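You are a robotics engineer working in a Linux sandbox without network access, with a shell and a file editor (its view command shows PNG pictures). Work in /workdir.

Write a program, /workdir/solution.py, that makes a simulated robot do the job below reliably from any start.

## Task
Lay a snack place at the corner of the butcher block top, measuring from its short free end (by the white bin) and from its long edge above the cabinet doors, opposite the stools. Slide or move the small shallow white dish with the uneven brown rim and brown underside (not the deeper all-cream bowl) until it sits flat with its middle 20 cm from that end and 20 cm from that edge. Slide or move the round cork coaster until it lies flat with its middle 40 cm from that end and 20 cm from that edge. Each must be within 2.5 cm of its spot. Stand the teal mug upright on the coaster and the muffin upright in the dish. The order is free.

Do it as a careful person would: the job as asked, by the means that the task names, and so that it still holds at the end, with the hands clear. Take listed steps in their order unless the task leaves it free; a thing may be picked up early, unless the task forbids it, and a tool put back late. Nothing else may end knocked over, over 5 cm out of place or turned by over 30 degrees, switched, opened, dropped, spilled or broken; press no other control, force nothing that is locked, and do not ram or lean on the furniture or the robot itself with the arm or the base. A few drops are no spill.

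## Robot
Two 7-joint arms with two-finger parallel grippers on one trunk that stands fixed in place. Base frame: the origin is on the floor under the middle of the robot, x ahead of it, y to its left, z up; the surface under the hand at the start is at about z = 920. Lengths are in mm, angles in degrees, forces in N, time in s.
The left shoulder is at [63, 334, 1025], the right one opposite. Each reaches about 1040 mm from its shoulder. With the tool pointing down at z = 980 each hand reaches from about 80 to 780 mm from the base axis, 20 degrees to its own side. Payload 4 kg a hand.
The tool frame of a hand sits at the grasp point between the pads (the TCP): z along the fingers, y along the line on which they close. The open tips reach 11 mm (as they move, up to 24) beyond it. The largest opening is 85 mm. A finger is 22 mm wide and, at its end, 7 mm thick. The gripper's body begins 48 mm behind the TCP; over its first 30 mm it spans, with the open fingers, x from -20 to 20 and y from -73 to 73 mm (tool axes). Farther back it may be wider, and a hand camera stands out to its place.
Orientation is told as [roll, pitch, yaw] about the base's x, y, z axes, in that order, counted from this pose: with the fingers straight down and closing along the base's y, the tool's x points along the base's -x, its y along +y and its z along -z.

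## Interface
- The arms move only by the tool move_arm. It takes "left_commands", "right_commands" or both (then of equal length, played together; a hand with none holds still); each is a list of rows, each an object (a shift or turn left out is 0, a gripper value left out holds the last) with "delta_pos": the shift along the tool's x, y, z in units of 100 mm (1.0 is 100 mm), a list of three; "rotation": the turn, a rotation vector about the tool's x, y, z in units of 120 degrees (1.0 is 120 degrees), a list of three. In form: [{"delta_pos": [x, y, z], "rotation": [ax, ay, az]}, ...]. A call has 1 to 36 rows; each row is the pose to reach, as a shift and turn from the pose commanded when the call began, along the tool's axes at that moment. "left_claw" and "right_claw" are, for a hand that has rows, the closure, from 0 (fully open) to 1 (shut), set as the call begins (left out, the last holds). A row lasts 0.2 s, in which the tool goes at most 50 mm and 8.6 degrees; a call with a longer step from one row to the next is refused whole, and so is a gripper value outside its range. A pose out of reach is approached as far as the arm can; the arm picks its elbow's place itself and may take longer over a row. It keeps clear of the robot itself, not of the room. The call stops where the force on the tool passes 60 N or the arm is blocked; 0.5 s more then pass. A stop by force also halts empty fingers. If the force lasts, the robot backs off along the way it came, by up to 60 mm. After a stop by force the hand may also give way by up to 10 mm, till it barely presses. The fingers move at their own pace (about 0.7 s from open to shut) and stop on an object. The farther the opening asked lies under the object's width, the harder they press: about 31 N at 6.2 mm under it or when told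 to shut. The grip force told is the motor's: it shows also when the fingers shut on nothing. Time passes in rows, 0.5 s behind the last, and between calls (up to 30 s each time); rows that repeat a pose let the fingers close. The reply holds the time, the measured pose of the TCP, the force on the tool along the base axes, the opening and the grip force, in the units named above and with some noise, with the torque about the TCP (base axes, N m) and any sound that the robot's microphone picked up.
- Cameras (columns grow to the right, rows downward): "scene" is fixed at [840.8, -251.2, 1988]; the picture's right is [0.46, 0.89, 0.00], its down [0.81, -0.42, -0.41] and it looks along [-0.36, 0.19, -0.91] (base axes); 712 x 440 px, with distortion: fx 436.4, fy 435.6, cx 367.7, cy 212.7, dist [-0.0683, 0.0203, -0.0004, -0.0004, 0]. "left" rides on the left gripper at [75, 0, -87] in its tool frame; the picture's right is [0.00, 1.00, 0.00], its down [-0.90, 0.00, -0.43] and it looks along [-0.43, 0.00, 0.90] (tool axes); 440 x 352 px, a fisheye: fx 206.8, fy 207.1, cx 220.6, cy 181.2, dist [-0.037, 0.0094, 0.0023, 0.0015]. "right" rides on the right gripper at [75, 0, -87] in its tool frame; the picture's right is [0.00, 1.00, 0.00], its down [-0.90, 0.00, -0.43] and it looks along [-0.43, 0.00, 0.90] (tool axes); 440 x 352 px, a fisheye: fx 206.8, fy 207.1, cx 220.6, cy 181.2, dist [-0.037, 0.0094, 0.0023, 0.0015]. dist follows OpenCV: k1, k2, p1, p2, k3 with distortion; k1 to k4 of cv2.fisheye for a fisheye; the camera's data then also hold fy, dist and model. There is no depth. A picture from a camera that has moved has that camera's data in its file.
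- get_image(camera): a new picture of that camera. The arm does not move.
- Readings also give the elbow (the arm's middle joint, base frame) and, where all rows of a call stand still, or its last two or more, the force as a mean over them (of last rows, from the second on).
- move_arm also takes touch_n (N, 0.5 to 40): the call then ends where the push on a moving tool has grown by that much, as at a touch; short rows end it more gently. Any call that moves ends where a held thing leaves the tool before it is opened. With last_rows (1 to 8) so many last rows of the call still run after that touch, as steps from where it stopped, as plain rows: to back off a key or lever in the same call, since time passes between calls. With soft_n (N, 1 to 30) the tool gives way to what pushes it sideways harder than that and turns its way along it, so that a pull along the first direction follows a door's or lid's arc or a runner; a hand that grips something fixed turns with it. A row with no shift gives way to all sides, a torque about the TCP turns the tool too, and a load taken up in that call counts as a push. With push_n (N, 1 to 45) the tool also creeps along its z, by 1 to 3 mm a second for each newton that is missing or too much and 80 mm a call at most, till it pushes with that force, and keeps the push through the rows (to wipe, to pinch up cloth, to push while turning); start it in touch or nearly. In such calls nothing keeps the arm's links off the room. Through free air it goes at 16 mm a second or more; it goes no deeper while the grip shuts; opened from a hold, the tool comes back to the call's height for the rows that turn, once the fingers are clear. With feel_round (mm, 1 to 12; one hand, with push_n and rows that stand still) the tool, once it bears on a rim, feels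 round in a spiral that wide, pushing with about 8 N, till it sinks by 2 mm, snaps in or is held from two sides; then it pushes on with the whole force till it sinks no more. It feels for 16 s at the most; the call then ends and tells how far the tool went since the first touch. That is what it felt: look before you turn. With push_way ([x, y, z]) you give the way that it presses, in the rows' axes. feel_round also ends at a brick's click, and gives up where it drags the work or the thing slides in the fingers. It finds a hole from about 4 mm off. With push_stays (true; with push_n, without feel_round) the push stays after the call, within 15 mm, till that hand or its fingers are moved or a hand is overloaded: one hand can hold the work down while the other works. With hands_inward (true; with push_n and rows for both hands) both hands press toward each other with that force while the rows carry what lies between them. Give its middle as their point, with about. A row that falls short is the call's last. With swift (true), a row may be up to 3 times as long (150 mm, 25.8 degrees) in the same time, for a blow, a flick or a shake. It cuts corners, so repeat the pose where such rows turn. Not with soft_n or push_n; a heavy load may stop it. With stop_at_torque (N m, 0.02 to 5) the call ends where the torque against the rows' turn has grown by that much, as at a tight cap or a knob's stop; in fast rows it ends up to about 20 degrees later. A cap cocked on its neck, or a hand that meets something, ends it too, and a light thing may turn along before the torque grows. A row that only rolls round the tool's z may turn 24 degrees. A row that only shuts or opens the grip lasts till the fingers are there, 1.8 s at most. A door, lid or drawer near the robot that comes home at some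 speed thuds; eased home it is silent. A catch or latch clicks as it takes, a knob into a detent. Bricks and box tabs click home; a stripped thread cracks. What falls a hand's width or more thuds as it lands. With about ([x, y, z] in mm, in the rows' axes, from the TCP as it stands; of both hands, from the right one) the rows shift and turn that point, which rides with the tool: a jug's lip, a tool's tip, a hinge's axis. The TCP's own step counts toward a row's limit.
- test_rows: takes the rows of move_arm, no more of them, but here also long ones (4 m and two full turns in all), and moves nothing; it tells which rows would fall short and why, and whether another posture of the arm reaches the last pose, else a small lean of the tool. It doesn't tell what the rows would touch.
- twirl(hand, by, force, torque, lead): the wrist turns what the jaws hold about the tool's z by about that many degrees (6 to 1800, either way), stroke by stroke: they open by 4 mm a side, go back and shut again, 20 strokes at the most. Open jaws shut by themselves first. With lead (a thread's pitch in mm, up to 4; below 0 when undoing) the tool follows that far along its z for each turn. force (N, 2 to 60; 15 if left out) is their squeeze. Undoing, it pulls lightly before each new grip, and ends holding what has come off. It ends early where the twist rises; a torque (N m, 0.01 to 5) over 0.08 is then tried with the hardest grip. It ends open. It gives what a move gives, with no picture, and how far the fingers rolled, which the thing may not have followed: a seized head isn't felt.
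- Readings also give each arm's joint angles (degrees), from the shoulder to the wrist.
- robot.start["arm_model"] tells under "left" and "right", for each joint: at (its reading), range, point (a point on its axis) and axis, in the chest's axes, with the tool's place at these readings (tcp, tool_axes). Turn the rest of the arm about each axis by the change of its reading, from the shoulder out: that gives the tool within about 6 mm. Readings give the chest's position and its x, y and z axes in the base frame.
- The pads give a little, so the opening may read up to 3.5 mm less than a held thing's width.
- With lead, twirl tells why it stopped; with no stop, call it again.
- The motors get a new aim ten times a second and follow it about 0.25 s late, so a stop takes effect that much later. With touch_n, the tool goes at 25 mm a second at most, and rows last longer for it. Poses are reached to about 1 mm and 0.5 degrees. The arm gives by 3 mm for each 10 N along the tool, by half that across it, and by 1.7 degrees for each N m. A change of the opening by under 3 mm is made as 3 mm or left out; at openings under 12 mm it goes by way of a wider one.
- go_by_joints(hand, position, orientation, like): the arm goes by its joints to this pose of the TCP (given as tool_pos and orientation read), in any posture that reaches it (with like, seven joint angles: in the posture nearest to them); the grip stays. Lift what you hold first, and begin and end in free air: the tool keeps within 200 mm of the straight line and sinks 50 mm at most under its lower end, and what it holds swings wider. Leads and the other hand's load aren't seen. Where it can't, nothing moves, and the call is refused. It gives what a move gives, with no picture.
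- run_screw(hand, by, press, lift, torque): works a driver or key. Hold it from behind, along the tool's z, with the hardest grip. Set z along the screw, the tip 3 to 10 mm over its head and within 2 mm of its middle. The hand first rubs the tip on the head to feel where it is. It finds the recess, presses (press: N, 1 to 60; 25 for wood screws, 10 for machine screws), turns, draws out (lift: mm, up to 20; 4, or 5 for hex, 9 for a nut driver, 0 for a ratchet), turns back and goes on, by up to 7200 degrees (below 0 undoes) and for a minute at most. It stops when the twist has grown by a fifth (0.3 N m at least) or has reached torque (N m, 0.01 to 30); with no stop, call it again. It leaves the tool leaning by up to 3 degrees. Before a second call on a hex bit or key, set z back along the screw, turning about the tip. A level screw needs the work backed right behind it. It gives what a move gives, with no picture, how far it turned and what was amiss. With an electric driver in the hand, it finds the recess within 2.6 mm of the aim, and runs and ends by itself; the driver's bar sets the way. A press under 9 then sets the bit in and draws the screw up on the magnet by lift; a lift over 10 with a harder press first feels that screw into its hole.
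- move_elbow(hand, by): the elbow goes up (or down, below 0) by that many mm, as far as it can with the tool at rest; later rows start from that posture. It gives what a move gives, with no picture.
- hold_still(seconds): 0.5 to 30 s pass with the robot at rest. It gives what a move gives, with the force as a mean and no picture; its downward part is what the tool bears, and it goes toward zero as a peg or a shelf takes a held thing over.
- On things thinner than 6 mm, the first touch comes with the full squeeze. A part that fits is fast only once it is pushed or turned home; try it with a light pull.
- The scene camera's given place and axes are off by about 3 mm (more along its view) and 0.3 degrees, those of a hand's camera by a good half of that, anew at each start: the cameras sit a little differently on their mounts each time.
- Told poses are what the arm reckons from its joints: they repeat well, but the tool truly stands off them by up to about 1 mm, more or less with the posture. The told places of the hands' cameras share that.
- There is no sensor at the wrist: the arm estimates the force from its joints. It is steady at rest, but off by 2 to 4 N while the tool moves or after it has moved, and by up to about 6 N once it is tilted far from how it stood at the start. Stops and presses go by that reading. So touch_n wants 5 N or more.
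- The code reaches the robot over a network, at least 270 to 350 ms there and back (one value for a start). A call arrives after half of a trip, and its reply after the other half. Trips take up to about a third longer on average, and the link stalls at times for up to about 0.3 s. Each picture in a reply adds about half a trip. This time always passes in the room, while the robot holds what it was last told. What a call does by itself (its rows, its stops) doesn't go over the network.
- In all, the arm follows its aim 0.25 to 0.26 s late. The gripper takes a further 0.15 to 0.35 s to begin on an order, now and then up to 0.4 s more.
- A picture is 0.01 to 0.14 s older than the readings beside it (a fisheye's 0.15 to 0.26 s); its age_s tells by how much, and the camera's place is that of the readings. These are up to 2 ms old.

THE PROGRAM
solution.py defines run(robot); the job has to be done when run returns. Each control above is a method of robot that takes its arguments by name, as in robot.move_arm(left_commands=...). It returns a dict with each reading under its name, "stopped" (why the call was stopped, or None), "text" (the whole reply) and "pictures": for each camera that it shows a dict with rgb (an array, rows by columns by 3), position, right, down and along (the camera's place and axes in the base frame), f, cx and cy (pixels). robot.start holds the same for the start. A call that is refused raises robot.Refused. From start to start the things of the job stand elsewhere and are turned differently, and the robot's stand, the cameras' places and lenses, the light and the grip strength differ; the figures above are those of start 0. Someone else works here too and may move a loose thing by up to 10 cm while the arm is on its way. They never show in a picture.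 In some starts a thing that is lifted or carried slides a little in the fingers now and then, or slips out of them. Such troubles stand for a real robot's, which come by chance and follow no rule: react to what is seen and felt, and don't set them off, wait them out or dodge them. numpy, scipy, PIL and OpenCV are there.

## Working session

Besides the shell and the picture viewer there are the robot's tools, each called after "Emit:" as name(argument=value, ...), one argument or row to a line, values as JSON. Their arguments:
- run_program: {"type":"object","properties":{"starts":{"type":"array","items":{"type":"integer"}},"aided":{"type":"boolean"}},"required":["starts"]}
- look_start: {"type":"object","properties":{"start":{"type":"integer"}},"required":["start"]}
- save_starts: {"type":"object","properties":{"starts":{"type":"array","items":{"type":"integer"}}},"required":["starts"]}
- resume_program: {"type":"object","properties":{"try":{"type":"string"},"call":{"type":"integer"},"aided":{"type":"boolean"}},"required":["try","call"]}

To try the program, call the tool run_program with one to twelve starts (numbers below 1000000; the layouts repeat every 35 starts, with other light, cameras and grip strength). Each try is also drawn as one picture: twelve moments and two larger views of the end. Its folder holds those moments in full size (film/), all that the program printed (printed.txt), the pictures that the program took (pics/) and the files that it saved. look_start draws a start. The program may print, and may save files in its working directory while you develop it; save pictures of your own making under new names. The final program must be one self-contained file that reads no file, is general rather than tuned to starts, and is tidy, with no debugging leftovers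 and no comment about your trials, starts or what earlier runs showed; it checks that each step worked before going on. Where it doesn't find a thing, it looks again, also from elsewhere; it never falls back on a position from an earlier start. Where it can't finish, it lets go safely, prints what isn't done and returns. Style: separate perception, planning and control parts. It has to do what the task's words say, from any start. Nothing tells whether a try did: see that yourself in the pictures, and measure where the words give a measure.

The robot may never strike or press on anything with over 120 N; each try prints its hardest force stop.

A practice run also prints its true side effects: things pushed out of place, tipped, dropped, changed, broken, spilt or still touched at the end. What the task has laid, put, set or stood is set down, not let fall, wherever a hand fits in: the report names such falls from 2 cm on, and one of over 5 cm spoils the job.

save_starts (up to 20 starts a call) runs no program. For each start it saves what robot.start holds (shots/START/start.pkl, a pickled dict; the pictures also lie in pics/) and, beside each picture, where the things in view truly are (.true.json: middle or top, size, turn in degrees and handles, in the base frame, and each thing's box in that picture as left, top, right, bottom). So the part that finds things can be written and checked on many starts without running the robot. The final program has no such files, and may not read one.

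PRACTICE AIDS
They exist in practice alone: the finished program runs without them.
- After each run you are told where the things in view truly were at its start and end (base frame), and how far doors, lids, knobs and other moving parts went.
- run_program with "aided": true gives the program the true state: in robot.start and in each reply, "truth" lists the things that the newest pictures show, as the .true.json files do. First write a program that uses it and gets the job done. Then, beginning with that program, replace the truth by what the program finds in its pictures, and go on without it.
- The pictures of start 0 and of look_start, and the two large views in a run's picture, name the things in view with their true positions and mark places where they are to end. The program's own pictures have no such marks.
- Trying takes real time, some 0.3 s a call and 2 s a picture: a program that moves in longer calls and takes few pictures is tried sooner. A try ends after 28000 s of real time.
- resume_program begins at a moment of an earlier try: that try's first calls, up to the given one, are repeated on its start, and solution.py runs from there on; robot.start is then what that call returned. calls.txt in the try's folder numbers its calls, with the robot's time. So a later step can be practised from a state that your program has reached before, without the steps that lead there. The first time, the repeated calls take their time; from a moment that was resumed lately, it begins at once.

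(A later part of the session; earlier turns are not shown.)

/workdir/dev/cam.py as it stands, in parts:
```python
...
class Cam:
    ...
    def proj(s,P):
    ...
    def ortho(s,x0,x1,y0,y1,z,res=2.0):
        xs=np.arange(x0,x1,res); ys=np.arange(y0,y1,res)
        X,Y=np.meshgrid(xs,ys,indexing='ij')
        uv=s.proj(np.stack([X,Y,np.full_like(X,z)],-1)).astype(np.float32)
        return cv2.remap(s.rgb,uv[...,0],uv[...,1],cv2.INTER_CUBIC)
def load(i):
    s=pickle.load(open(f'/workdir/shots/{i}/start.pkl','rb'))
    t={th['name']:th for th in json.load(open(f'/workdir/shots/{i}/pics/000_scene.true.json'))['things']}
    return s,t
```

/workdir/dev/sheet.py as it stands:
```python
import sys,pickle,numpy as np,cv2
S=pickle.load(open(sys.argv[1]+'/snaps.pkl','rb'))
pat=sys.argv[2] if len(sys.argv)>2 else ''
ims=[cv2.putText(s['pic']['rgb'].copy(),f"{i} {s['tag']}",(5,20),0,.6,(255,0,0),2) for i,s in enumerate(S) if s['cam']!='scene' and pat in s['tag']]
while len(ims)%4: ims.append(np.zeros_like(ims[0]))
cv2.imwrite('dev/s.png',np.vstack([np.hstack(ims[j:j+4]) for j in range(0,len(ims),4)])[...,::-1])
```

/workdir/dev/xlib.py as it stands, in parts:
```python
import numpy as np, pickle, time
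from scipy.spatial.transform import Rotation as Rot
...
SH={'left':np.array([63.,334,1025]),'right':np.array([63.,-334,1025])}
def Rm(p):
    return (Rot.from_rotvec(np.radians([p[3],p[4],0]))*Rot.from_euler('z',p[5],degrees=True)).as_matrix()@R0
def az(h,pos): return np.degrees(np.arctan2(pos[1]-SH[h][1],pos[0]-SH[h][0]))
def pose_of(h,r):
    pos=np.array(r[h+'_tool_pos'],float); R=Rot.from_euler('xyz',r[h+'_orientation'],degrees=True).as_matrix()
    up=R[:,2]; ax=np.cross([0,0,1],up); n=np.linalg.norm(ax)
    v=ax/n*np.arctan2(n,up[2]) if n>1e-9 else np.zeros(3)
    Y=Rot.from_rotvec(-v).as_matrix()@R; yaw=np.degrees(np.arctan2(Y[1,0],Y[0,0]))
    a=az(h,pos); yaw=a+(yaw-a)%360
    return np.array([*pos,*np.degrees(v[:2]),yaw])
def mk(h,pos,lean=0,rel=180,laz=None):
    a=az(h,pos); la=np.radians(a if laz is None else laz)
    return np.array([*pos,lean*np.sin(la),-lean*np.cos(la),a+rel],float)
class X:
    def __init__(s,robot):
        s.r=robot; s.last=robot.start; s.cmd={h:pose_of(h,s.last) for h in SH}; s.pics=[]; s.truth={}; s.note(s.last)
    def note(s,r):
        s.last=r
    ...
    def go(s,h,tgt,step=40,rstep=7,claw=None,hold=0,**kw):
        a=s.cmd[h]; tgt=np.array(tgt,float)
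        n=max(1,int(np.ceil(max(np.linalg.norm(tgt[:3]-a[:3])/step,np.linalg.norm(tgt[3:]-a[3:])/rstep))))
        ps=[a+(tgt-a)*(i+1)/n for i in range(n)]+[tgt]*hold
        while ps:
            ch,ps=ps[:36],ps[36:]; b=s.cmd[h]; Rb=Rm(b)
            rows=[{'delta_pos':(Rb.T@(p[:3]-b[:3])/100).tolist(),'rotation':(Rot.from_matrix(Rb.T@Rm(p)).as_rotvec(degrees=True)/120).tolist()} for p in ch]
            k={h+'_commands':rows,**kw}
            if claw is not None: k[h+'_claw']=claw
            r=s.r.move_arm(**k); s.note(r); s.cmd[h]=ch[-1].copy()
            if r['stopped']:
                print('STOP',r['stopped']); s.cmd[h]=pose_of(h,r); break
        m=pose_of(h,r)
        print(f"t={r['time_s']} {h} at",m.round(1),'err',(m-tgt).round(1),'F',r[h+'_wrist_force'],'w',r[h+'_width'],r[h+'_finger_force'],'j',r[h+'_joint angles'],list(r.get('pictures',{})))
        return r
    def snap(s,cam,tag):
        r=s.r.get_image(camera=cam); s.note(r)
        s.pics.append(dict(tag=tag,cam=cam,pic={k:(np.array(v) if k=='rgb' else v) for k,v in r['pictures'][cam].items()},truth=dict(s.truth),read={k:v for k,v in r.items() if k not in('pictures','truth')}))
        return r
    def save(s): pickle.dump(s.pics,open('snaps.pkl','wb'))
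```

View /workdir/dev/s.png

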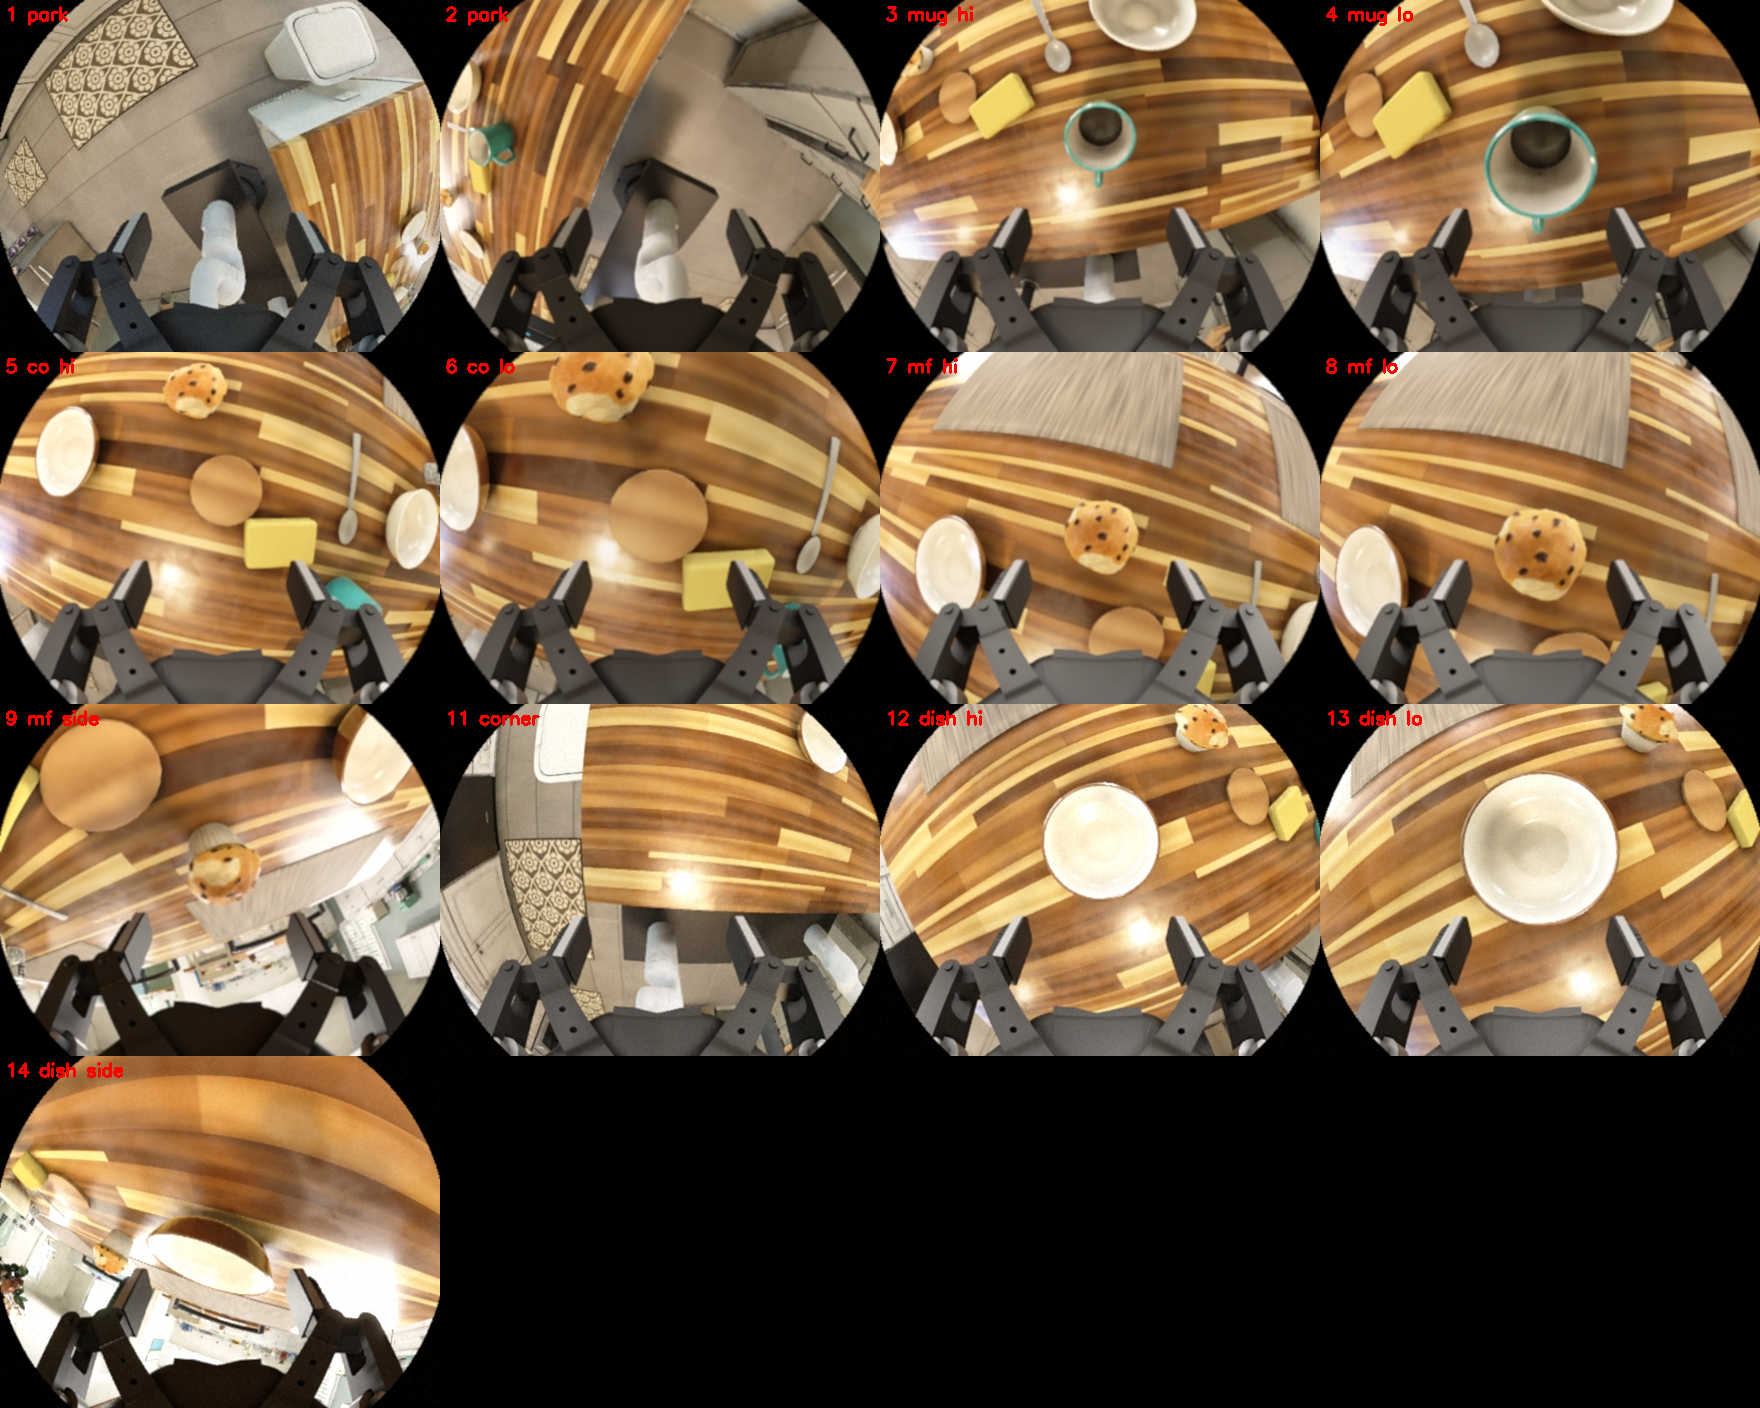

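View /workdir/runs/003_start0/film.png

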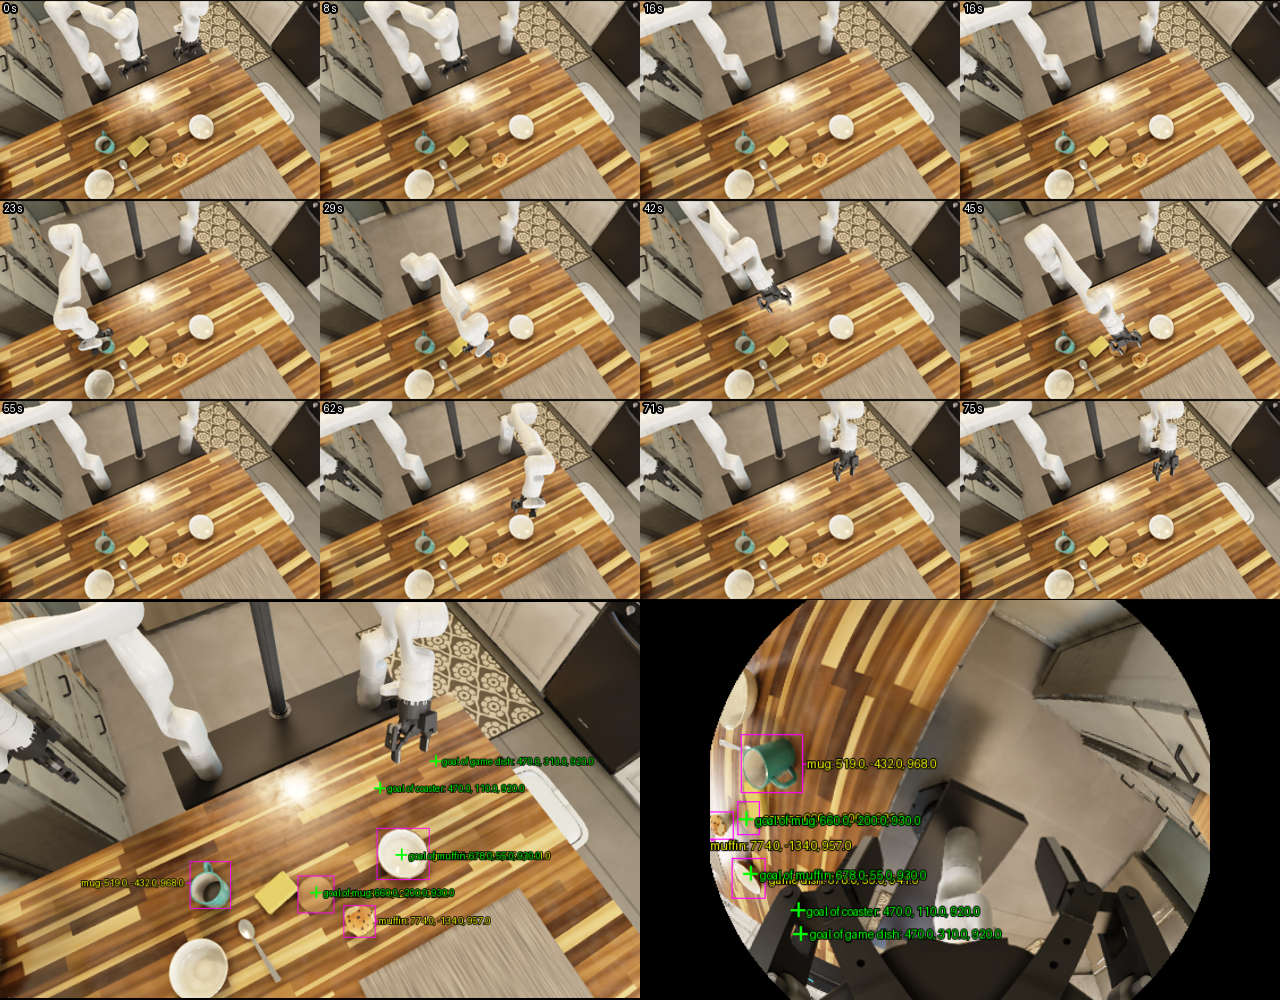

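```bash
cd /workdir; cat > dev/m1.py <<'E'
import sys; sys.path.insert(0,'dev')
from cam import *
S=pickle.load(open('runs/003_start0/snaps.pkl','rb'))
def grid(im,res,half,zs=None):
    im=im.copy(); n=im.shape[0]
    for k in range(-half//10*10,half+1,10):
        p=int((k+half)/res)
        col=(255,0,0) if k==0 else (0,0,255)
        for q in range(0,n,8):
            if 0<=p<n: im[p,q]=col; im[q,p]=col
    return im
def top(i,name,z,half=55,res=.25,c=None):
    cam=Cam(S[i]['pic']); c=S[i]['truth'][name]['centre'] if c is None else c
    return grid(cam.ortho(c[0]-half,c[0]+half,c[1]-half,c[1]+half,z,res),res,half)
def side(i,name,half=55,res=.25):
    cam=Cam(S[i]['pic']); c=np.array(S[i]['truth'][name]['centre'])
    d=c-cam.pos; d[2]=0; d/=np.linalg.norm(d); e=np.array([d[1],-d[0],0])
    a=np.arange(-half,half,res); A,Z=np.meshgrid(a,-a+960)
    P=np.array([c[0],c[1],0])+A[...,None]*e+Z[...,None]*np.array([0,0,1.])
    uv=cam.proj(P).astype(np.float32); print(i,cam.pos,c)
    return grid(cv2.remap(cam.rgb,uv[...,0],uv[...,1],cv2.INTER_CUBIC),res,half)
a=[top(7,'muffin',972),top(8,'muffin',972),top(5,'muffin',972),top(4,'mug',1015,c=[519+19.5*.97,-432-19.5*.242])]
b=[side(9,'muffin'),side(14,'muffin'),side(13,'muffin'),side(14,'game dish',88,.4)]
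cv2.imwrite('dev/s.png',np.vstack([np.hstack(a),np.hstack(b)])[...,::-1])
E
python3 dev/m1.py
```

```text
9 [ 602.1 -146.6 1064.8] [ 774. -134.  957.]
14 [ 476.2   95.7 1024.7] [ 774. -134.  957.]
13 [ 646.7   69.5 1130.8] [ 774. -134.  957.]
14 [ 476.2   95.7 1024.7] [678.  55. 941.]
```

View /workdir/dev/s.png

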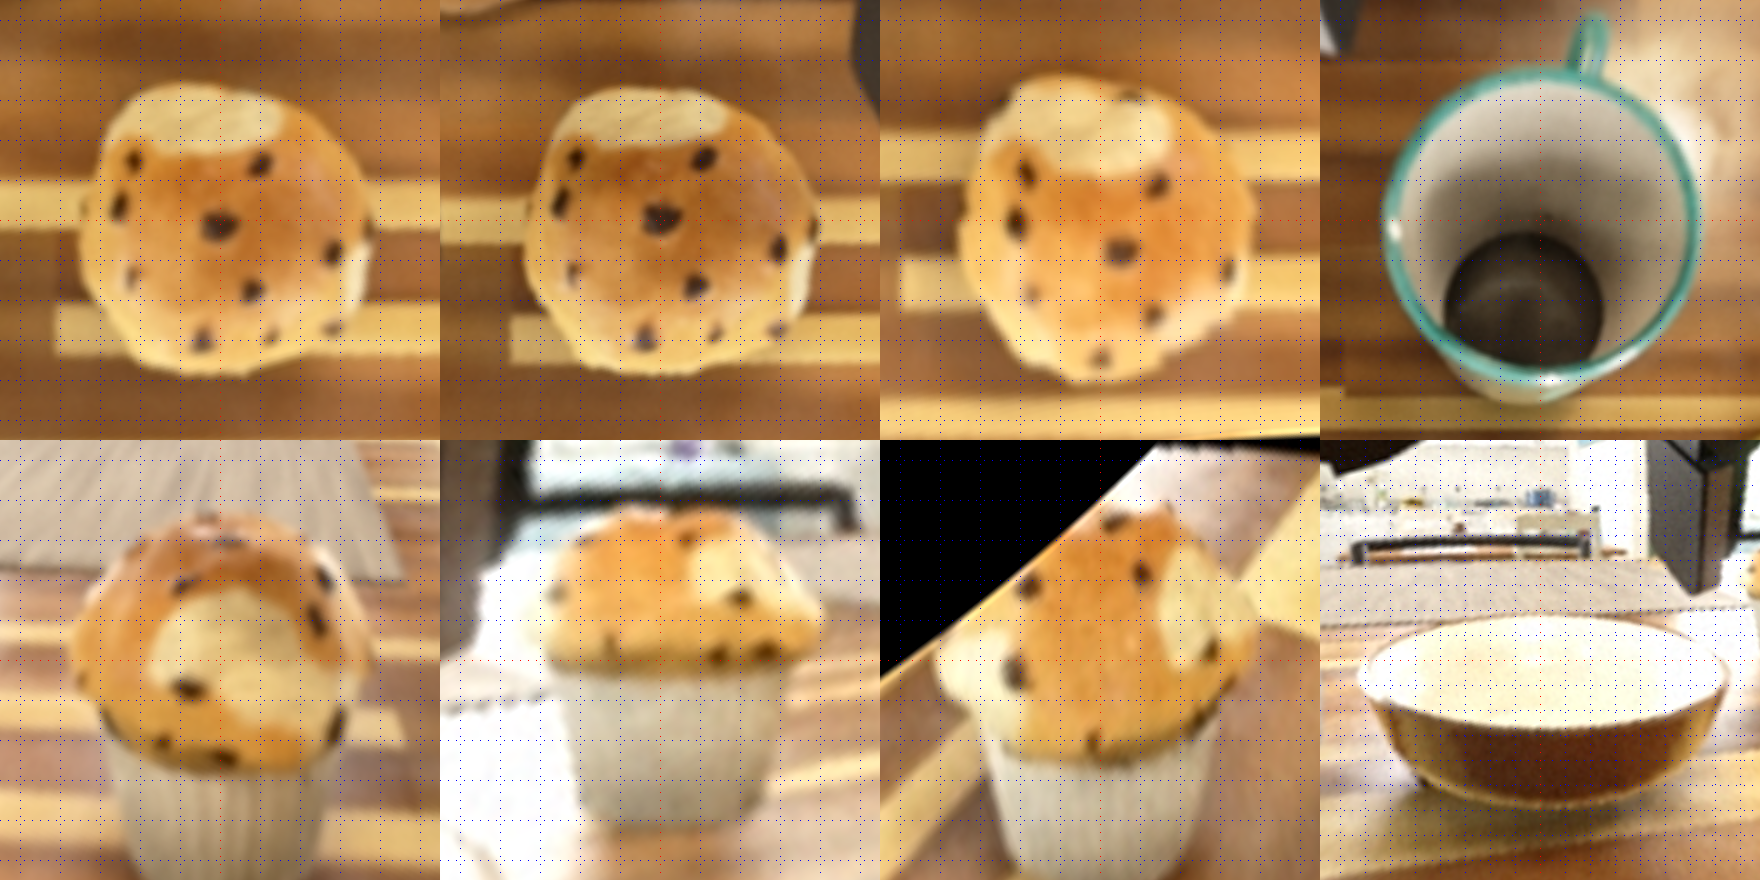

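```bash
cd /workdir; sed -i 's/^import numpy as np, pickle, time/import numpy as np, pickle, time\nnp.set_printoptions(suppress=True,linewidth=200)/' dev/xlib.py
cat > dev/e2.py <<'E'
def run(robot):
    x=X(robot)
    T=lambda n:np.array(x.truth[n]['centre'],float)
    def U(a): return np.array([np.cos(np.radians(a)),np.sin(np.radians(a)),0])
    def show(tag,*ns):
        x.snap('scene',tag)
        for n in ns: print('   ',tag,x.truth[n])
    try:
        x.go('left',mk('left',[200,600,1220],0,180))
        x.go('right',mk('right',[200,-600,1220],0,180))
        for c in [.04,.08,.12,.16,.2,.3,.4,.5,.6,.7,.8,.9,1,0]:
            print(c,end=' '); x.go('right',x.cmd['right'],claw=c)
        show('s')
        tx,ty,_=x.truth['butcher block top']['top']; gd=np.array([tx-310,ty+530,0]); gc=gd-[0,200,0]
        # dish
        h='left'; di=T('game dish'); a=az(h,di)
        p=di-U(a)*62; p[2]=962-2
        g=mk(h,p,22,90,a); ax=Rm(g)[:,2]
        up=g.copy(); up[:3]-=ax*70
        hi=up.copy(); hi[2]=1150
        x.go(h,hi,claw=.55); x.go(h,up); x.snap(h,'dish pre'); x.go(h,g,step=10,touch_n=8); x.go(h,g,claw=1); x.snap(h,'dish grip'); show('gripped','game dish')
        e=g.copy(); e[:2]+=gd[:2]-di[:2]
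        x.go(h,e,step=20); x.snap(h,'dish end'); show('slid','game dish'); x.go(h,e,claw=.55); e[:3]-=ax*70; x.go(h,e); e[2]=1200; x.go(h,e)
        x.go('left',mk('left',[200,600,1220],0,180),claw=0); show('done','game dish')
        # muffin
        h='right'; mf=T('muffin'); p=mf.copy(); p[2]=966
        g=mk(h,p,35,180); ax=Rm(g)[:,2]; up=g.copy(); up[:3]-=ax*80; hi=up.copy(); hi[2]=1150
        x.go(h,hi); x.go(h,up); x.snap(h,'mf pre'); x.go(h,g,step=10,touch_n=6); x.snap(h,'mf at')
        for c in np.arange(.04,.5,.04):
            print(c,end=' '); r=x.go(h,g,claw=float(c),hold=2)
            if r[h+'_finger_force']>2.5: break
        x.snap(h,'mf grip'); l=g.copy(); l[2]+=15; x.go(h,l,step=8,hold=3); x.snap(h,'mf lift'); show('lift','muffin')
        l[2]+=45; x.go(h,l,step=15)
        di=T('game dish'); e=mk(h,[di[0],di[1],l[2]],35,180); x.go(h,e,step=25); x.snap(h,'mf over'); show('over','muffin')
        for dz in (25,16,12,9,6):
            e[2]=966+dz; x.go(h,e,step=8,hold=3); show(f'dz{dz}','muffin')
        x.snap(h,'mf down'); x.go(h,e,claw=0); e[:3]-=Rm(e)[:,2]*80; x.go(h,e,step=15); x.snap(h,'mf left'); show('left','muffin','game dish'); e[2]=1150; x.go(h,e)
        # coaster
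        co=T('coaster'); g=mk(h,[co[0],co[1],1100]); x.go(h,g,claw=.6); g[2]=965; x.go(h,g); g[2]=935; x.go(h,g,step=3,touch_n=6); x.snap(h,'co touch')
        g=x.cmd[h].copy(); x.go(h,g,hold=6,push_n=10)
        g=x.cmd[h]=pose_of(h,x.last); g=g.copy(); g[:2]+=(gc-co)[:2]/2; x.go(h,g,step=15,push_n=10); x.snap(h,'co mid'); show('mid','coaster')
        g=x.cmd[h]=pose_of(h,x.last); g=g.copy(); g[:2]+=(gc-co)[:2]/2; x.go(h,g,step=15); x.snap(h,'co end'); g[2]=1150; x.go(h,g); show('end','coaster')
        # mug
        m=T('mug'); yw=x.truth['mug']['yaw']; m=m-U(yw)*19.5; a=az(h,m)
        p=m+U(a-90)*37; p[2]=1005; g=mk(h,p,0,180); g[5]=a+180; up=g.copy(); up[2]=1150
        x.go(h,up,claw=.6); up[2]=1060; x.go(h,up); x.snap(h,'mug pre'); x.go(h,g,step=10,touch_n=8); x.go(h,g,claw=1,hold=3); x.snap(h,'mug grip'); show('grip','mug')
        l=g.copy(); l[2]+=18; x.go(h,l,step=8,hold=3); x.snap(h,'mug lift'); show('lift','mug')
        l[2]+=30; x.go(h,l); l[0]-=100; x.go(h,l,step=25); co=T('coaster'); l[:2]=g[:2]+(co-m)[:2]; x.go(h,l,step=25,hold=3); x.snap(h,'mug over'); show('over','mug')
        l[2]=g[2]+16; x.go(h,l); l[2]=g[2]; x.go(h,l,step=2,touch_n=5); show('down','mug'); l=x.cmd[h].copy(); x.go(h,l,claw=.6); l[2]=1150; x.go(h,l,step=20)
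        x.go('right',mk('right',[200,-600,1220],0,180)); show('fin','mug','coaster','muffin','game dish')
    finally: x.save()
E
cat dev/xlib.py dev/e2.py > solution.py
```

```text
(no output)
```

Emit:
run_program(
  starts=[0],
  aided=true,
)

```text
start 0: the program crashed; ended at 134 s after 76 calls; force stops 0; side effects: muffin broken; coaster is still touched; picture: runs/004_start0/film.png
truly, at the start (base frame, mm): game dish middle [678.0, 55.0, 941.0], turned -5.0 degrees; butcher block top top [780.0, -220.0, 920.0], turned 90.0 degrees; coaster middle [660.0, -200.0, 923.0], turned 90.0 degrees; mug middle [519.0, -432.0, 968.0], turned 166.0 degrees; muffin middle [774.0, -134.0, 957.0], turned 104.0 degrees; sponge middle [610.0, -290.0, 934.0]
truly, at the end (base frame, mm): game dish middle [472.0, 308.0, 941.0], turned -6.0 degrees; butcher block top top [780.0, -220.0, 920.0], turned 90.0 degrees; coaster middle [569.0, -48.0, 923.0], turned 90.0 degrees; mug middle [519.0, -432.0, 968.0], turned 166.0 degrees; muffin middle [475.0, 313.0, 964.0], turned 144.0 degrees; sponge middle [610.0, -290.0, 934.0]; spoon middle [721.0, -390.0, 923.0], turned 98.0 degrees
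17.0 right at [ 447.5  269.6 1037.9   29.6  -18.9  237.3] err [ 0.2  0.3  0.4  0.1 -0.1 -0.2] F [-0.1, 1.1, 0.9] w 84.8 0.1 j [51.6, 34.1, -9.6, 71.7, 8.9, 39.6, -5.7] []
    left {'name': 'muffin', 'centre': [475.0, 313.0, 964.0], 'size': [75.0, 75.0, 75.0], 'yaw': 144.0, 'tilt': 0, 'foot_top_z': [927.0, 1002.0]}
    left {'name': 'game dish', 'centre': [472.0, 308.0, 941.0], 'size': [140.0, 136.0, 42.0], 'yaw': -6.0, 'tilt': 0, 'foot_top_z': [920.0, 962.0]}
t=119.4 right at [ 447.1  268.9 1149.2   29.4  -18.8  237.3] err [-0.2 -0.4 -0.8 -0.1  0.  -0.2] F [0.7, 1.0, -0.3] w 84.8 0.1 j [51.9, 32.4, -10.7, 54.0, 7.7, 59.1, -3.6] []
t=122.8 right at [ 660.1 -200.5 1100.1    0.4    0.1  192.6] err [ 0.1 -0.5  0.1  0.4  0.1 -0.1] F [-0.8, 1.9, 0.4] w 33.5 0.0 j [11.9, 49.5, 0.2, 19.8, -0.6, 110.7, 0.7] []
t=124.5 right at [ 660.5 -200.   965.4    0.2   -0.1  192.7] err [ 0.5  0.   0.4  0.2 -0.1  0. ] F [-0.7, 0.9, -0.2] w 33.5 0.1 j [11.9, 46.0, -0.3, 51.7, 0.0, 82.2, 0.6] []
STOP stopped in row 8 (right hand): the force on the tool changed by as much as was asked; the commanded pose now lies on the row's line, as far along as the tool got
t=126.8 right at [ 659.8 -199.5  950.1    0.1    0.   192.7] err [-0.2  0.5 15.1  0.1  0.   0. ] F [-0.8, 0.2, 1.3] w 33.5 0.3 j [11.9, 46.4, -0.3, 53.8, 0.1, 79.8, 0.5] []
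t=129.6 right at [ 660.  -199.3  950.     0.1   -0.2  192.7] err [ 0.2  0.2 -0.1  0.  -0.2  0. ] F [-2.8, -0.3, 9.8] w 33.5 0.5 j [12.0, 46.3, -0.3, 54.0, 0.1, 79.5, 0.4] []
t=133.1 right at [568.1 -47.4 949.8  -0.1  -0.5 192.6] err [ 3.1 -3.1 -0.2 -0.2 -0.4 -0.1] F [2.8, -3.6, 9.9] w 34.3 2.4 j [28.8, 41.1, -0.7, 64.2, 0.8, 74.3, -16.9] []
    mid {'name': 'coaster', 'centre': [569.0, -48.0, 923.0], 'size': [96.0, 96.0, 7.0], 'yaw': 90.0, 'tilt': 0, 'foot_top_z': [920.0, 927.0]}
Traceback (most recent call last):
  File "solution.py", line 89, in run
    g=x.cmd[h]=pose_of(h,x.last); g=g.copy(); g[:2]+=(gc-co)[:2]/2; x.go(h,g,step=15); x.snap(h,'co end'); g[2]=1150; x.go(h,g); show('end','coaster')
               ~~~~~~~^^^^^^^^^^
  File "solution.py", line 10, in pose_of
    pos=np.array(r[h+'_tool_pos'],float); R=Rot.from_euler('xyz',r[h+'_orientation'],degrees=True).as_matrix()
                 ~^^^^^^^^^^^^^^^
KeyError: 'right_tool_pos'
```

```bash
cd /workdir; head -n 62 runs/004_start0/printed.txt | sed 's/ j \[.*//' | cut -c1-190; python3 dev/sheet.py runs/004_start0
```

```text
t=7.9 left at [ 200.   600.6 1219.8   -0.3    0.   242.8] err [ 0.   0.6 -0.2 -0.3  0.   0.1] F [1.1, 0.3, 0.2] w 85.3 0.1
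t=15.8 right at [ 199.4 -600.8 1220.2    0.1    0.2  117.2] err [-0.6 -0.8  0.2  0.1  0.2 -0. ] F [0.5, 1.3, 0.2] w 85.3 0.1
0.04 t=17.3 right at [ 200.  -599.8 1220.    -0.     0.2  117.3] err [ 0.   0.2  0.  -0.   0.2  0.1] F [0.2, 0.8, 0.3] w 82.4 0.1
0.08 t=18.9 right at [ 200.  -599.8 1220.    -0.     0.2  117.3] err [ 0.   0.2  0.  -0.   0.2  0.1] F [0.2, 0.8, 0.4] w 78.3 0.1
0.12 t=20.4 right at [ 200.  -599.8 1220.    -0.     0.2  117.3] err [ 0.   0.2  0.  -0.   0.2  0.1] F [0.2, 0.8, 0.3] w 75.3 0.1
0.16 t=21.9 right at [ 200.  -599.8 1220.    -0.     0.2  117.3] err [ 0.   0.2  0.  -0.   0.2  0.1] F [0.2, 0.8, 0.3] w 71.3 0.1
0.2 t=23.4 right at [ 200.  -599.8 1220.    -0.     0.2  117.3] err [ 0.   0.2  0.  -0.   0.2  0.1] F [0.2, 0.8, 0.3] w 68.3 0.1
0.3 t=24.8 right at [ 200.  -599.8 1220.    -0.     0.2  117.3] err [ 0.   0.2  0.  -0.   0.2  0.1] F [0.3, 0.7, 0.3] w 59.1 0.1
0.4 t=26.2 right at [ 200.  -599.8 1220.    -0.     0.2  117.3] err [ 0.   0.2  0.  -0.   0.2  0.1] F [0.3, 0.8, 0.3] w 51.3 0.1
0.5 t=27.5 right at [ 200.  -599.8 1220.    -0.     0.2  117.3] err [ 0.   0.2  0.  -0.   0.2  0.1] F [0.2, 0.8, 0.3] w 42.4 0.0
0.6 t=28.7 right at [ 200.  -599.8 1220.    -0.     0.2  117.3] err [ 0.   0.2  0.  -0.   0.2  0.1] F [0.3, 0.8, 0.3] w 34.3 0.2
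0.7 t=30.1 right at [ 200.  -599.8 1220.    -0.     0.2  117.3] err [ 0.   0.2  0.  -0.   0.2  0.1] F [0.3, 0.8, 0.3] w 25.1 0.0
0.8 t=31.5 right at [ 200.  -599.8 1220.    -0.     0.2  117.3] err [ 0.   0.2  0.  -0.   0.2  0.1] F [0.3, 0.8, 0.3] w 17.3 0.1
0.9 t=32.9 right at [ 200.  -599.8 1220.    -0.     0.2  117.3] err [ 0.   0.2  0.  -0.   0.2  0.1] F [0.3, 0.9, 0.3] w 8.9 0.1
1 t=34.4 right at [ 200.  -599.8 1220.    -0.     0.2  117.3] err [ 0.   0.2  0.  -0.   0.2  0.1] F [0.3, 0.8, 0.3] w 0.0 25.4
0 t=36.4 right at [ 200.  -599.8 1220.    -0.     0.2  117.3] err [ 0.   0.2  0.  -0.   0.2  0.1] F [0.3, 0.8, 0.3] w 84.8 0.1
t=42.9 left at [ 598.2   90.4 1149.8   -9.1  -19.7   65.3] err [ 0.5 -1.  -0.2  0.   0.3 -0.3] F [0.9, 4.0, 0.3] w 38.3 0.0
t=44.5 left at [ 597.4   90.9 1025.1   -9.2  -20.    65.4] err [-0.3 -0.5  0.2 -0.2  0.1 -0.2] F [2.1, 1.8, -1.5] w 38.3 0.2
t=48.7 left at [621.5  79.6 959.2  -9.2 -19.8  65.5] err [-0.  -1.  -0.8 -0.1  0.3 -0.1] F [1.1, 0.9, 0.5] w 38.3 0.1
t=50.3 left at [621.3  80.3 960.3  -9.4 -20.1  65.5] err [-0.2 -0.3  0.3 -0.3 -0.1 -0.1] F [0.7, 2.2, 1.0] w 6.5 30.9
    gripped {'name': 'game dish', 'centre': [680.0, 54.0, 941.0], 'size': [140.0, 136.0, 42.0], 'yaw': -5.0, 'tilt': 1, 'foot_top_z': [919.0, 964.0]}
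t=55.5 left at [413.4 334.6 960.2  -9.4 -20.   65.4] err [-0.1 -1.   0.2 -0.3  0.  -0.2] F [1.2, 0.3, 0.3] w 5.9 30.1
    slid {'name': 'game dish', 'centre': [472.0, 308.0, 941.0], 'size': [140.0, 136.0, 42.0], 'yaw': -6.0, 'tilt': 1, 'foot_top_z': [919.0, 964.0]}
t=58.2 left at [413.7 335.  959.8  -9.4 -20.   65.3] err [ 0.2 -0.6 -0.2 -0.3  0.  -0.3] F [0.3, 1.7, -1.3] w 38.1 0.2
t=59.4 left at [ 390.2  346.5 1025.    -9.3  -20.1   65.4] err [ 0.5  0.1  0.1 -0.2 -0.1 -0.2] F [0.8, 1.2, -0.1] w 38.1 0.1
t=61.2 left at [ 389.7  346.3 1199.7   -9.3  -20.    65.3] err [ 0.  -0.1 -0.3 -0.2 -0.  -0.3] F [1.3, 1.1, -1.6] w 38.1 0.0
t=67.2 left at [ 200.5  599.9 1220.     0.1   -0.   242.7] err [ 0.5 -0.1  0.   0.1 -0.  -0. ] F [1.1, 0.7, -1.4] w 85.3 0.1
    done {'name': 'game dish', 'centre': [472.0, 308.0, 941.0], 'size': [140.0, 136.0, 42.0], 'yaw': -6.0, 'tilt': 0, 'foot_top_z': [920.0, 962.0]}
t=72.3 right at [ 730.2 -145.9 1149.     9.5  -33.7  195.6] err [ 0.4  0.5 -1.   0.   0.  -0.1] F [-0.4, 0.6, 0.5] w 84.8 0.0
t=73.8 right at [ 729.7 -147.  1032.6    9.5  -33.9  195.6] err [-0.1 -0.6  1.1 -0.  -0.2 -0.1] F [-0.6, -0.2, 2.1] w 85.3 0.1
t=78.3 right at [ 773.4 -134.2  965.8    9.5  -33.7  195.6] err [-0.6 -0.2 -0.2  0.   0.  -0.1] F [-0.4, 1.0, 1.6] w 84.8 0.0
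0.04 t=80.2 right at [ 773.5 -134.2  966.1    9.5  -33.7  195.6] err [-0.5 -0.2  0.1  0.   0.  -0.1] F [-0.4, 1.0, 1.7] w 82.1 0.0
0.08 t=81.6 right at [ 773.5 -134.2  966.1    9.5  -33.7  195.6] err [-0.5 -0.2  0.1  0.   0.  -0.1] F [-0.4, 1.0, 1.6] w 78.8 0.1
0.12 t=83.0 right at [ 773.5 -134.2  966.1    9.5  -33.7  195.6] err [-0.5 -0.2  0.1  0.   0.  -0.1] F [-0.4, 1.0, 1.6] w 74.8 0.1
0.16 t=84.4 right at [ 773.5 -134.1  966.5    9.5  -33.8  195.6] err [-0.5 -0.1  0.5  0.1 -0.1 -0.1] F [-0.4, 1.0, 2.5] w 71.3 0.7
0.2 t=86.2 right at [ 773.2 -134.1  966.5    9.6  -33.8  195.7] err [-0.8 -0.1  0.5  0.1 -0.1  0. ] F [-0.9, 0.6, 2.9] w 68.0 2.2
0.24000000000000002 STOP stopped in row 3 (right hand): the held thing left the tool; the commanded pose is now the measured one
t=88.3 right at [ 774.  -134.1  964.7    9.5  -33.6  195.7] err [ 0.  -0.1 -1.3  0.1  0.1  0. ] F [0.0, 0.4, 1.4] w 65.6 2.5
0.27999999999999997 STOP stopped in row 3 (right hand): the held thing left the tool; the commanded pose is now the measured one
t=90.4 right at [ 774.1 -133.7  967.1    9.6  -33.8  195.7] err [ 0.1  0.3  1.1  0.1 -0.1  0. ] F [-1.2, -0.4, 3.3] w 63.7 10.5
t=92.7 right at [ 773.7 -134.2  980.7    9.6  -33.8  195.7] err [-0.3 -0.2 -0.3  0.1 -0.1  0. ] F [0.1, 0.9, 0.6] w 62.1 2.6
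    lift {'name': 'muffin', 'centre': [779.0, -132.0, 971.0], 'size': [75.0, 75.0, 75.0], 'yaw': 103.0, 'tilt': 0, 'foot_top_z': [934.0, 1009.0]}
t=95.1 right at [ 774.  -134.  1025.5    9.6  -33.8  195.7] err [ 0.   0.  -0.5  0.1 -0.1  0. ] F [-0.1, -1.3, 0.5] w 62.1 2.2
t=100.5 right at [ 472.1  308.3 1025.9   29.5  -18.9  237.3] err [ 0.1  0.3 -0.1 -0.1 -0.1 -0.2] F [0.6, 1.6, -0.4] w 62.1 2.2
    over {'name': 'muffin', 'centre': [475.0, 313.0, 1017.0], 'size': [75.0, 75.0, 75.0], 'yaw': 145.0, 'tilt': 0, 'foot_top_z': [979.0, 1054.0]}
t=103.8 right at [472.5 307.8 990.4  29.5 -18.9 237.3] err [ 0.5 -0.2 -0.6 -0.1 -0.1 -0.2] F [0.5, 1.2, -0.2] w 62.1 2.0
    dz25 {'name': 'muffin', 'centre': [475.0, 313.0, 981.0], 'size': [75.0, 75.0, 75.0], 'yaw': 145.0, 'tilt': 0, 'foot_top_z': [944.0, 1019.0]}
t=106.2 right at [472.3 308.3 982.1  29.5 -19.  237.3] err [ 0.3  0.3  0.1  0.  -0.2 -0.2] F [-0.3, 2.3, 1.1] w 62.1 2.2
    dz16 {'name': 'muffin', 'centre': [475.0, 313.0, 973.0], 'size': [75.0, 75.0, 75.0], 'yaw': 145.0, 'tilt': 0, 'foot_top_z': [935.0, 1010.0]}
t=108.3 right at [472.5 308.3 977.7  29.5 -18.9 237.3] err [ 0.5  0.3 -0.3 -0.1 -0.1 -0.2] F [-0.2, 1.1, 0.4] w 62.1 2.2
    dz12 {'name': 'muffin', 'centre': [475.0, 313.0, 968.0], 'size': [75.0, 75.0, 75.0], 'yaw': 145.0, 'tilt': 0, 'foot_top_z': [931.0, 1006.0]}
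t=110.5 right at [472.  307.7 975.1  29.5 -19.  237.3] err [ 0.  -0.3  0.1  0.  -0.2 -0.2] F [-1.3, 0.9, 0.8] w 62.1 2.3
    dz9 {'name': 'muffin', 'centre': [475.0, 313.0, 966.0], 'size': [75.0, 75.0, 75.0], 'yaw': 145.0, 'tilt': 0, 'foot_top_z': [928.0, 1003.0]}
t=112.6 right at [471.9 307.9 972.7  29.5 -19.  237.3] err [-0.1 -0.1  0.7  0.  -0.2 -0.2] F [-0.9, 1.3, 3.6] w 62.1 2.9
    dz6 {'name': 'muffin', 'centre': [475.0, 313.0, 964.0], 'size': [75.0, 75.0, 75.0], 'yaw': 145.0, 'tilt': 0, 'foot_top_z': [927.0, 1002.0]}
t=115.0 right at [472.  307.8 971.6  29.5 -19.  237.3] err [ 0.  -0.2 -0.4  0.  -0.2 -0.2] F [-0.8, 1.0, 1.4] w 84.8 0.0
t=117.0 right at [ 447.5  269.6 1037.9   29.6  -18.9  237.3] err [ 0.2  0.3  0.4  0.1 -0.1 -0.2] F [-0.1, 1.1, 0.9] w 84.8 0.1
    left {'name': 'muffin', 'centre': [475.0, 313.0, 964.0], 'size': [75.0, 75.0, 75.0], 'yaw': 144.0, 'tilt': 0, 'foot_top_z': [927.0, 1002.0]}
    left {'name': 'game dish', 'centre': [472.0, 308.0, 941.0], 'size': [140.0, 136.0, 42.0], 'yaw': -6.0, 'tilt': 0, 'foot_top_z': [920.0, 962.0]}
t=119.4 right at [ 447.1  268.9 1149.2   29.4  -18.8  237.3] err [-0.2 -0.4 -0.8 -0.1  0.  -0.2] F [0.7, 1.0, -0.3] w 84.8 0.1
t=122.8 right at [ 660.1 -200.5 1100.1    0.4    0.1  192.6] err [ 0.1 -0.5  0.1  0.4  0.1 -0.1] F [-0.8, 1.9, 0.4] w 33.5 0.0
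t=124.5 right at [ 660.5 -200.   965.4    0.2   -0.1  192.7] err [ 0.5  0.   0.4  0.2 -0.1  0. ] F [-0.7, 0.9, -0.2] w 33.5 0.1
```

View /workdir/dev/s.png

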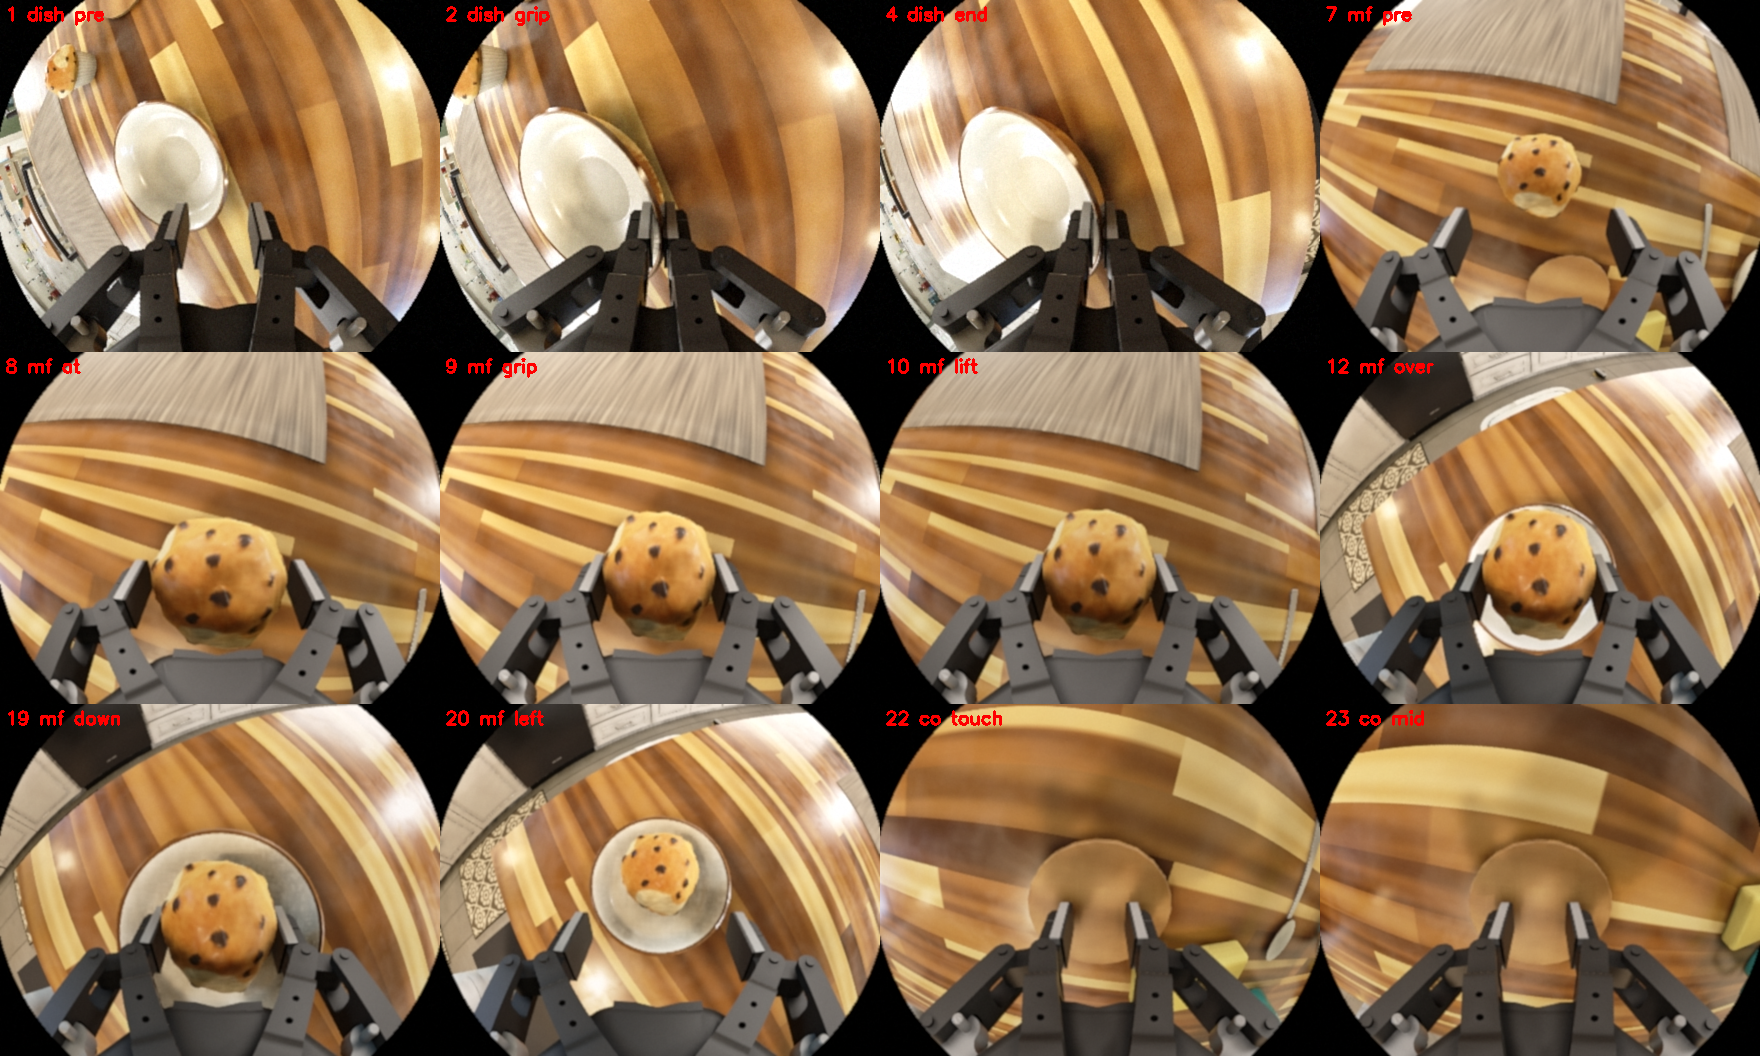

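```bash
cd /workdir; python3 - <<'E'
s=open('dev/xlib.py').read()
s=s.replace("        s.last=r\n","        if 'left_tool_pos' in r: s.last=r\n")
s=s.replace("""r[h+'_finger_force'],'j',r[h+'_joint angles'],list(r.get('pictures',{})))""","""r[h+'_finger_force'])""")
s+='''
def reach(h,p): return np.linalg.norm(p[:3]-Rm(p)[:,2]*309.5-SH[h])
def U(a): return np.array([np.cos(np.radians(a)),np.sin(np.radians(a)),0])
'''
open('dev/xlib.py','w').write(s)
E
cat > dev/e3.py <<'E'
PLAN={774:('step',0),814:('step',1),806:('step',2),875:('direct',70),631:('direct',68),782:('direct',66),883:('direct',64),816:('step',1),734:('step',0),783:('direct',67)}
def run(robot):
    x=X(robot)
    T=lambda n:np.array(x.truth[n]['centre'],float)
    def show(tag,*ns):
        x.snap('scene',tag)
        for n in ns: print('   ',tag,x.truth[n])
    try:
        mode,val=PLAN[int(T('muffin')[0])]; print('MODE',mode,val)
        x.go('left',mk('left',[200,600,1220],0,180))
        x.go('right',mk('right',[200,-600,1220],0,180))
        show('s','muffin')
        h='right'; mf=T('muffin'); p=mf.copy(); p[2]=966
        lean=next(l for l in range(20,60,2) if reach(h,mk(h,p+[0,0,40],l))<718)
        g=mk(h,p,lean,180); ax=Rm(g)[:,2]; up=g.copy(); up[:3]-=ax*80; hi=up.copy(); hi[:3]-=ax*100
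        x.go(h,hi); x.snap(h,'mf hi'); x.go(h,up); x.snap(h,'mf pre'); show('pre','muffin')
        p=T('muffin'); g[:2]=p[:2]; up=g.copy(); up[:3]-=ax*80; x.go(h,up)
        x.go(h,g,step=15); x.snap(h,'mf at')
        def close(w):
            print('CLOSE',w,end=' '); r=x.go(h,g,claw=float(1-w/85)); out=[(r[h+'_width'],r[h+'_finger_force'])]
            for k in range(3): r=robot.hold_still(seconds=.5); out.append((r[h+'_width'],r[h+'_finger_force']))
            print('   SERIES',w,out); return out[-1][1]
        if mode=='direct': close(val)
        else:
            w=81.5
            while w>55:
                w-=3.2
                if close(w)>.4: break
            for k in range(val): w-=3.2; close(w)
        x.snap(h,'mf grip'); l=g.copy(); l[2]+=12; x.go(h,l,step=6,hold=3); show('lift','muffin')
        m=l.copy(); m[0]-=10; x.go(h,m); x.go(h,l); x.snap(h,'mf lift'); show('moved','muffin')
        x.go(h,g,step=4); x.go(h,g,claw=0); x.go(h,up,step=20); x.snap(h,'mf left'); show('left','muffin')
    finally: x.save()
E
cat dev/xlib.py dev/e3.py > solution.py
```

```text
(no output)
```

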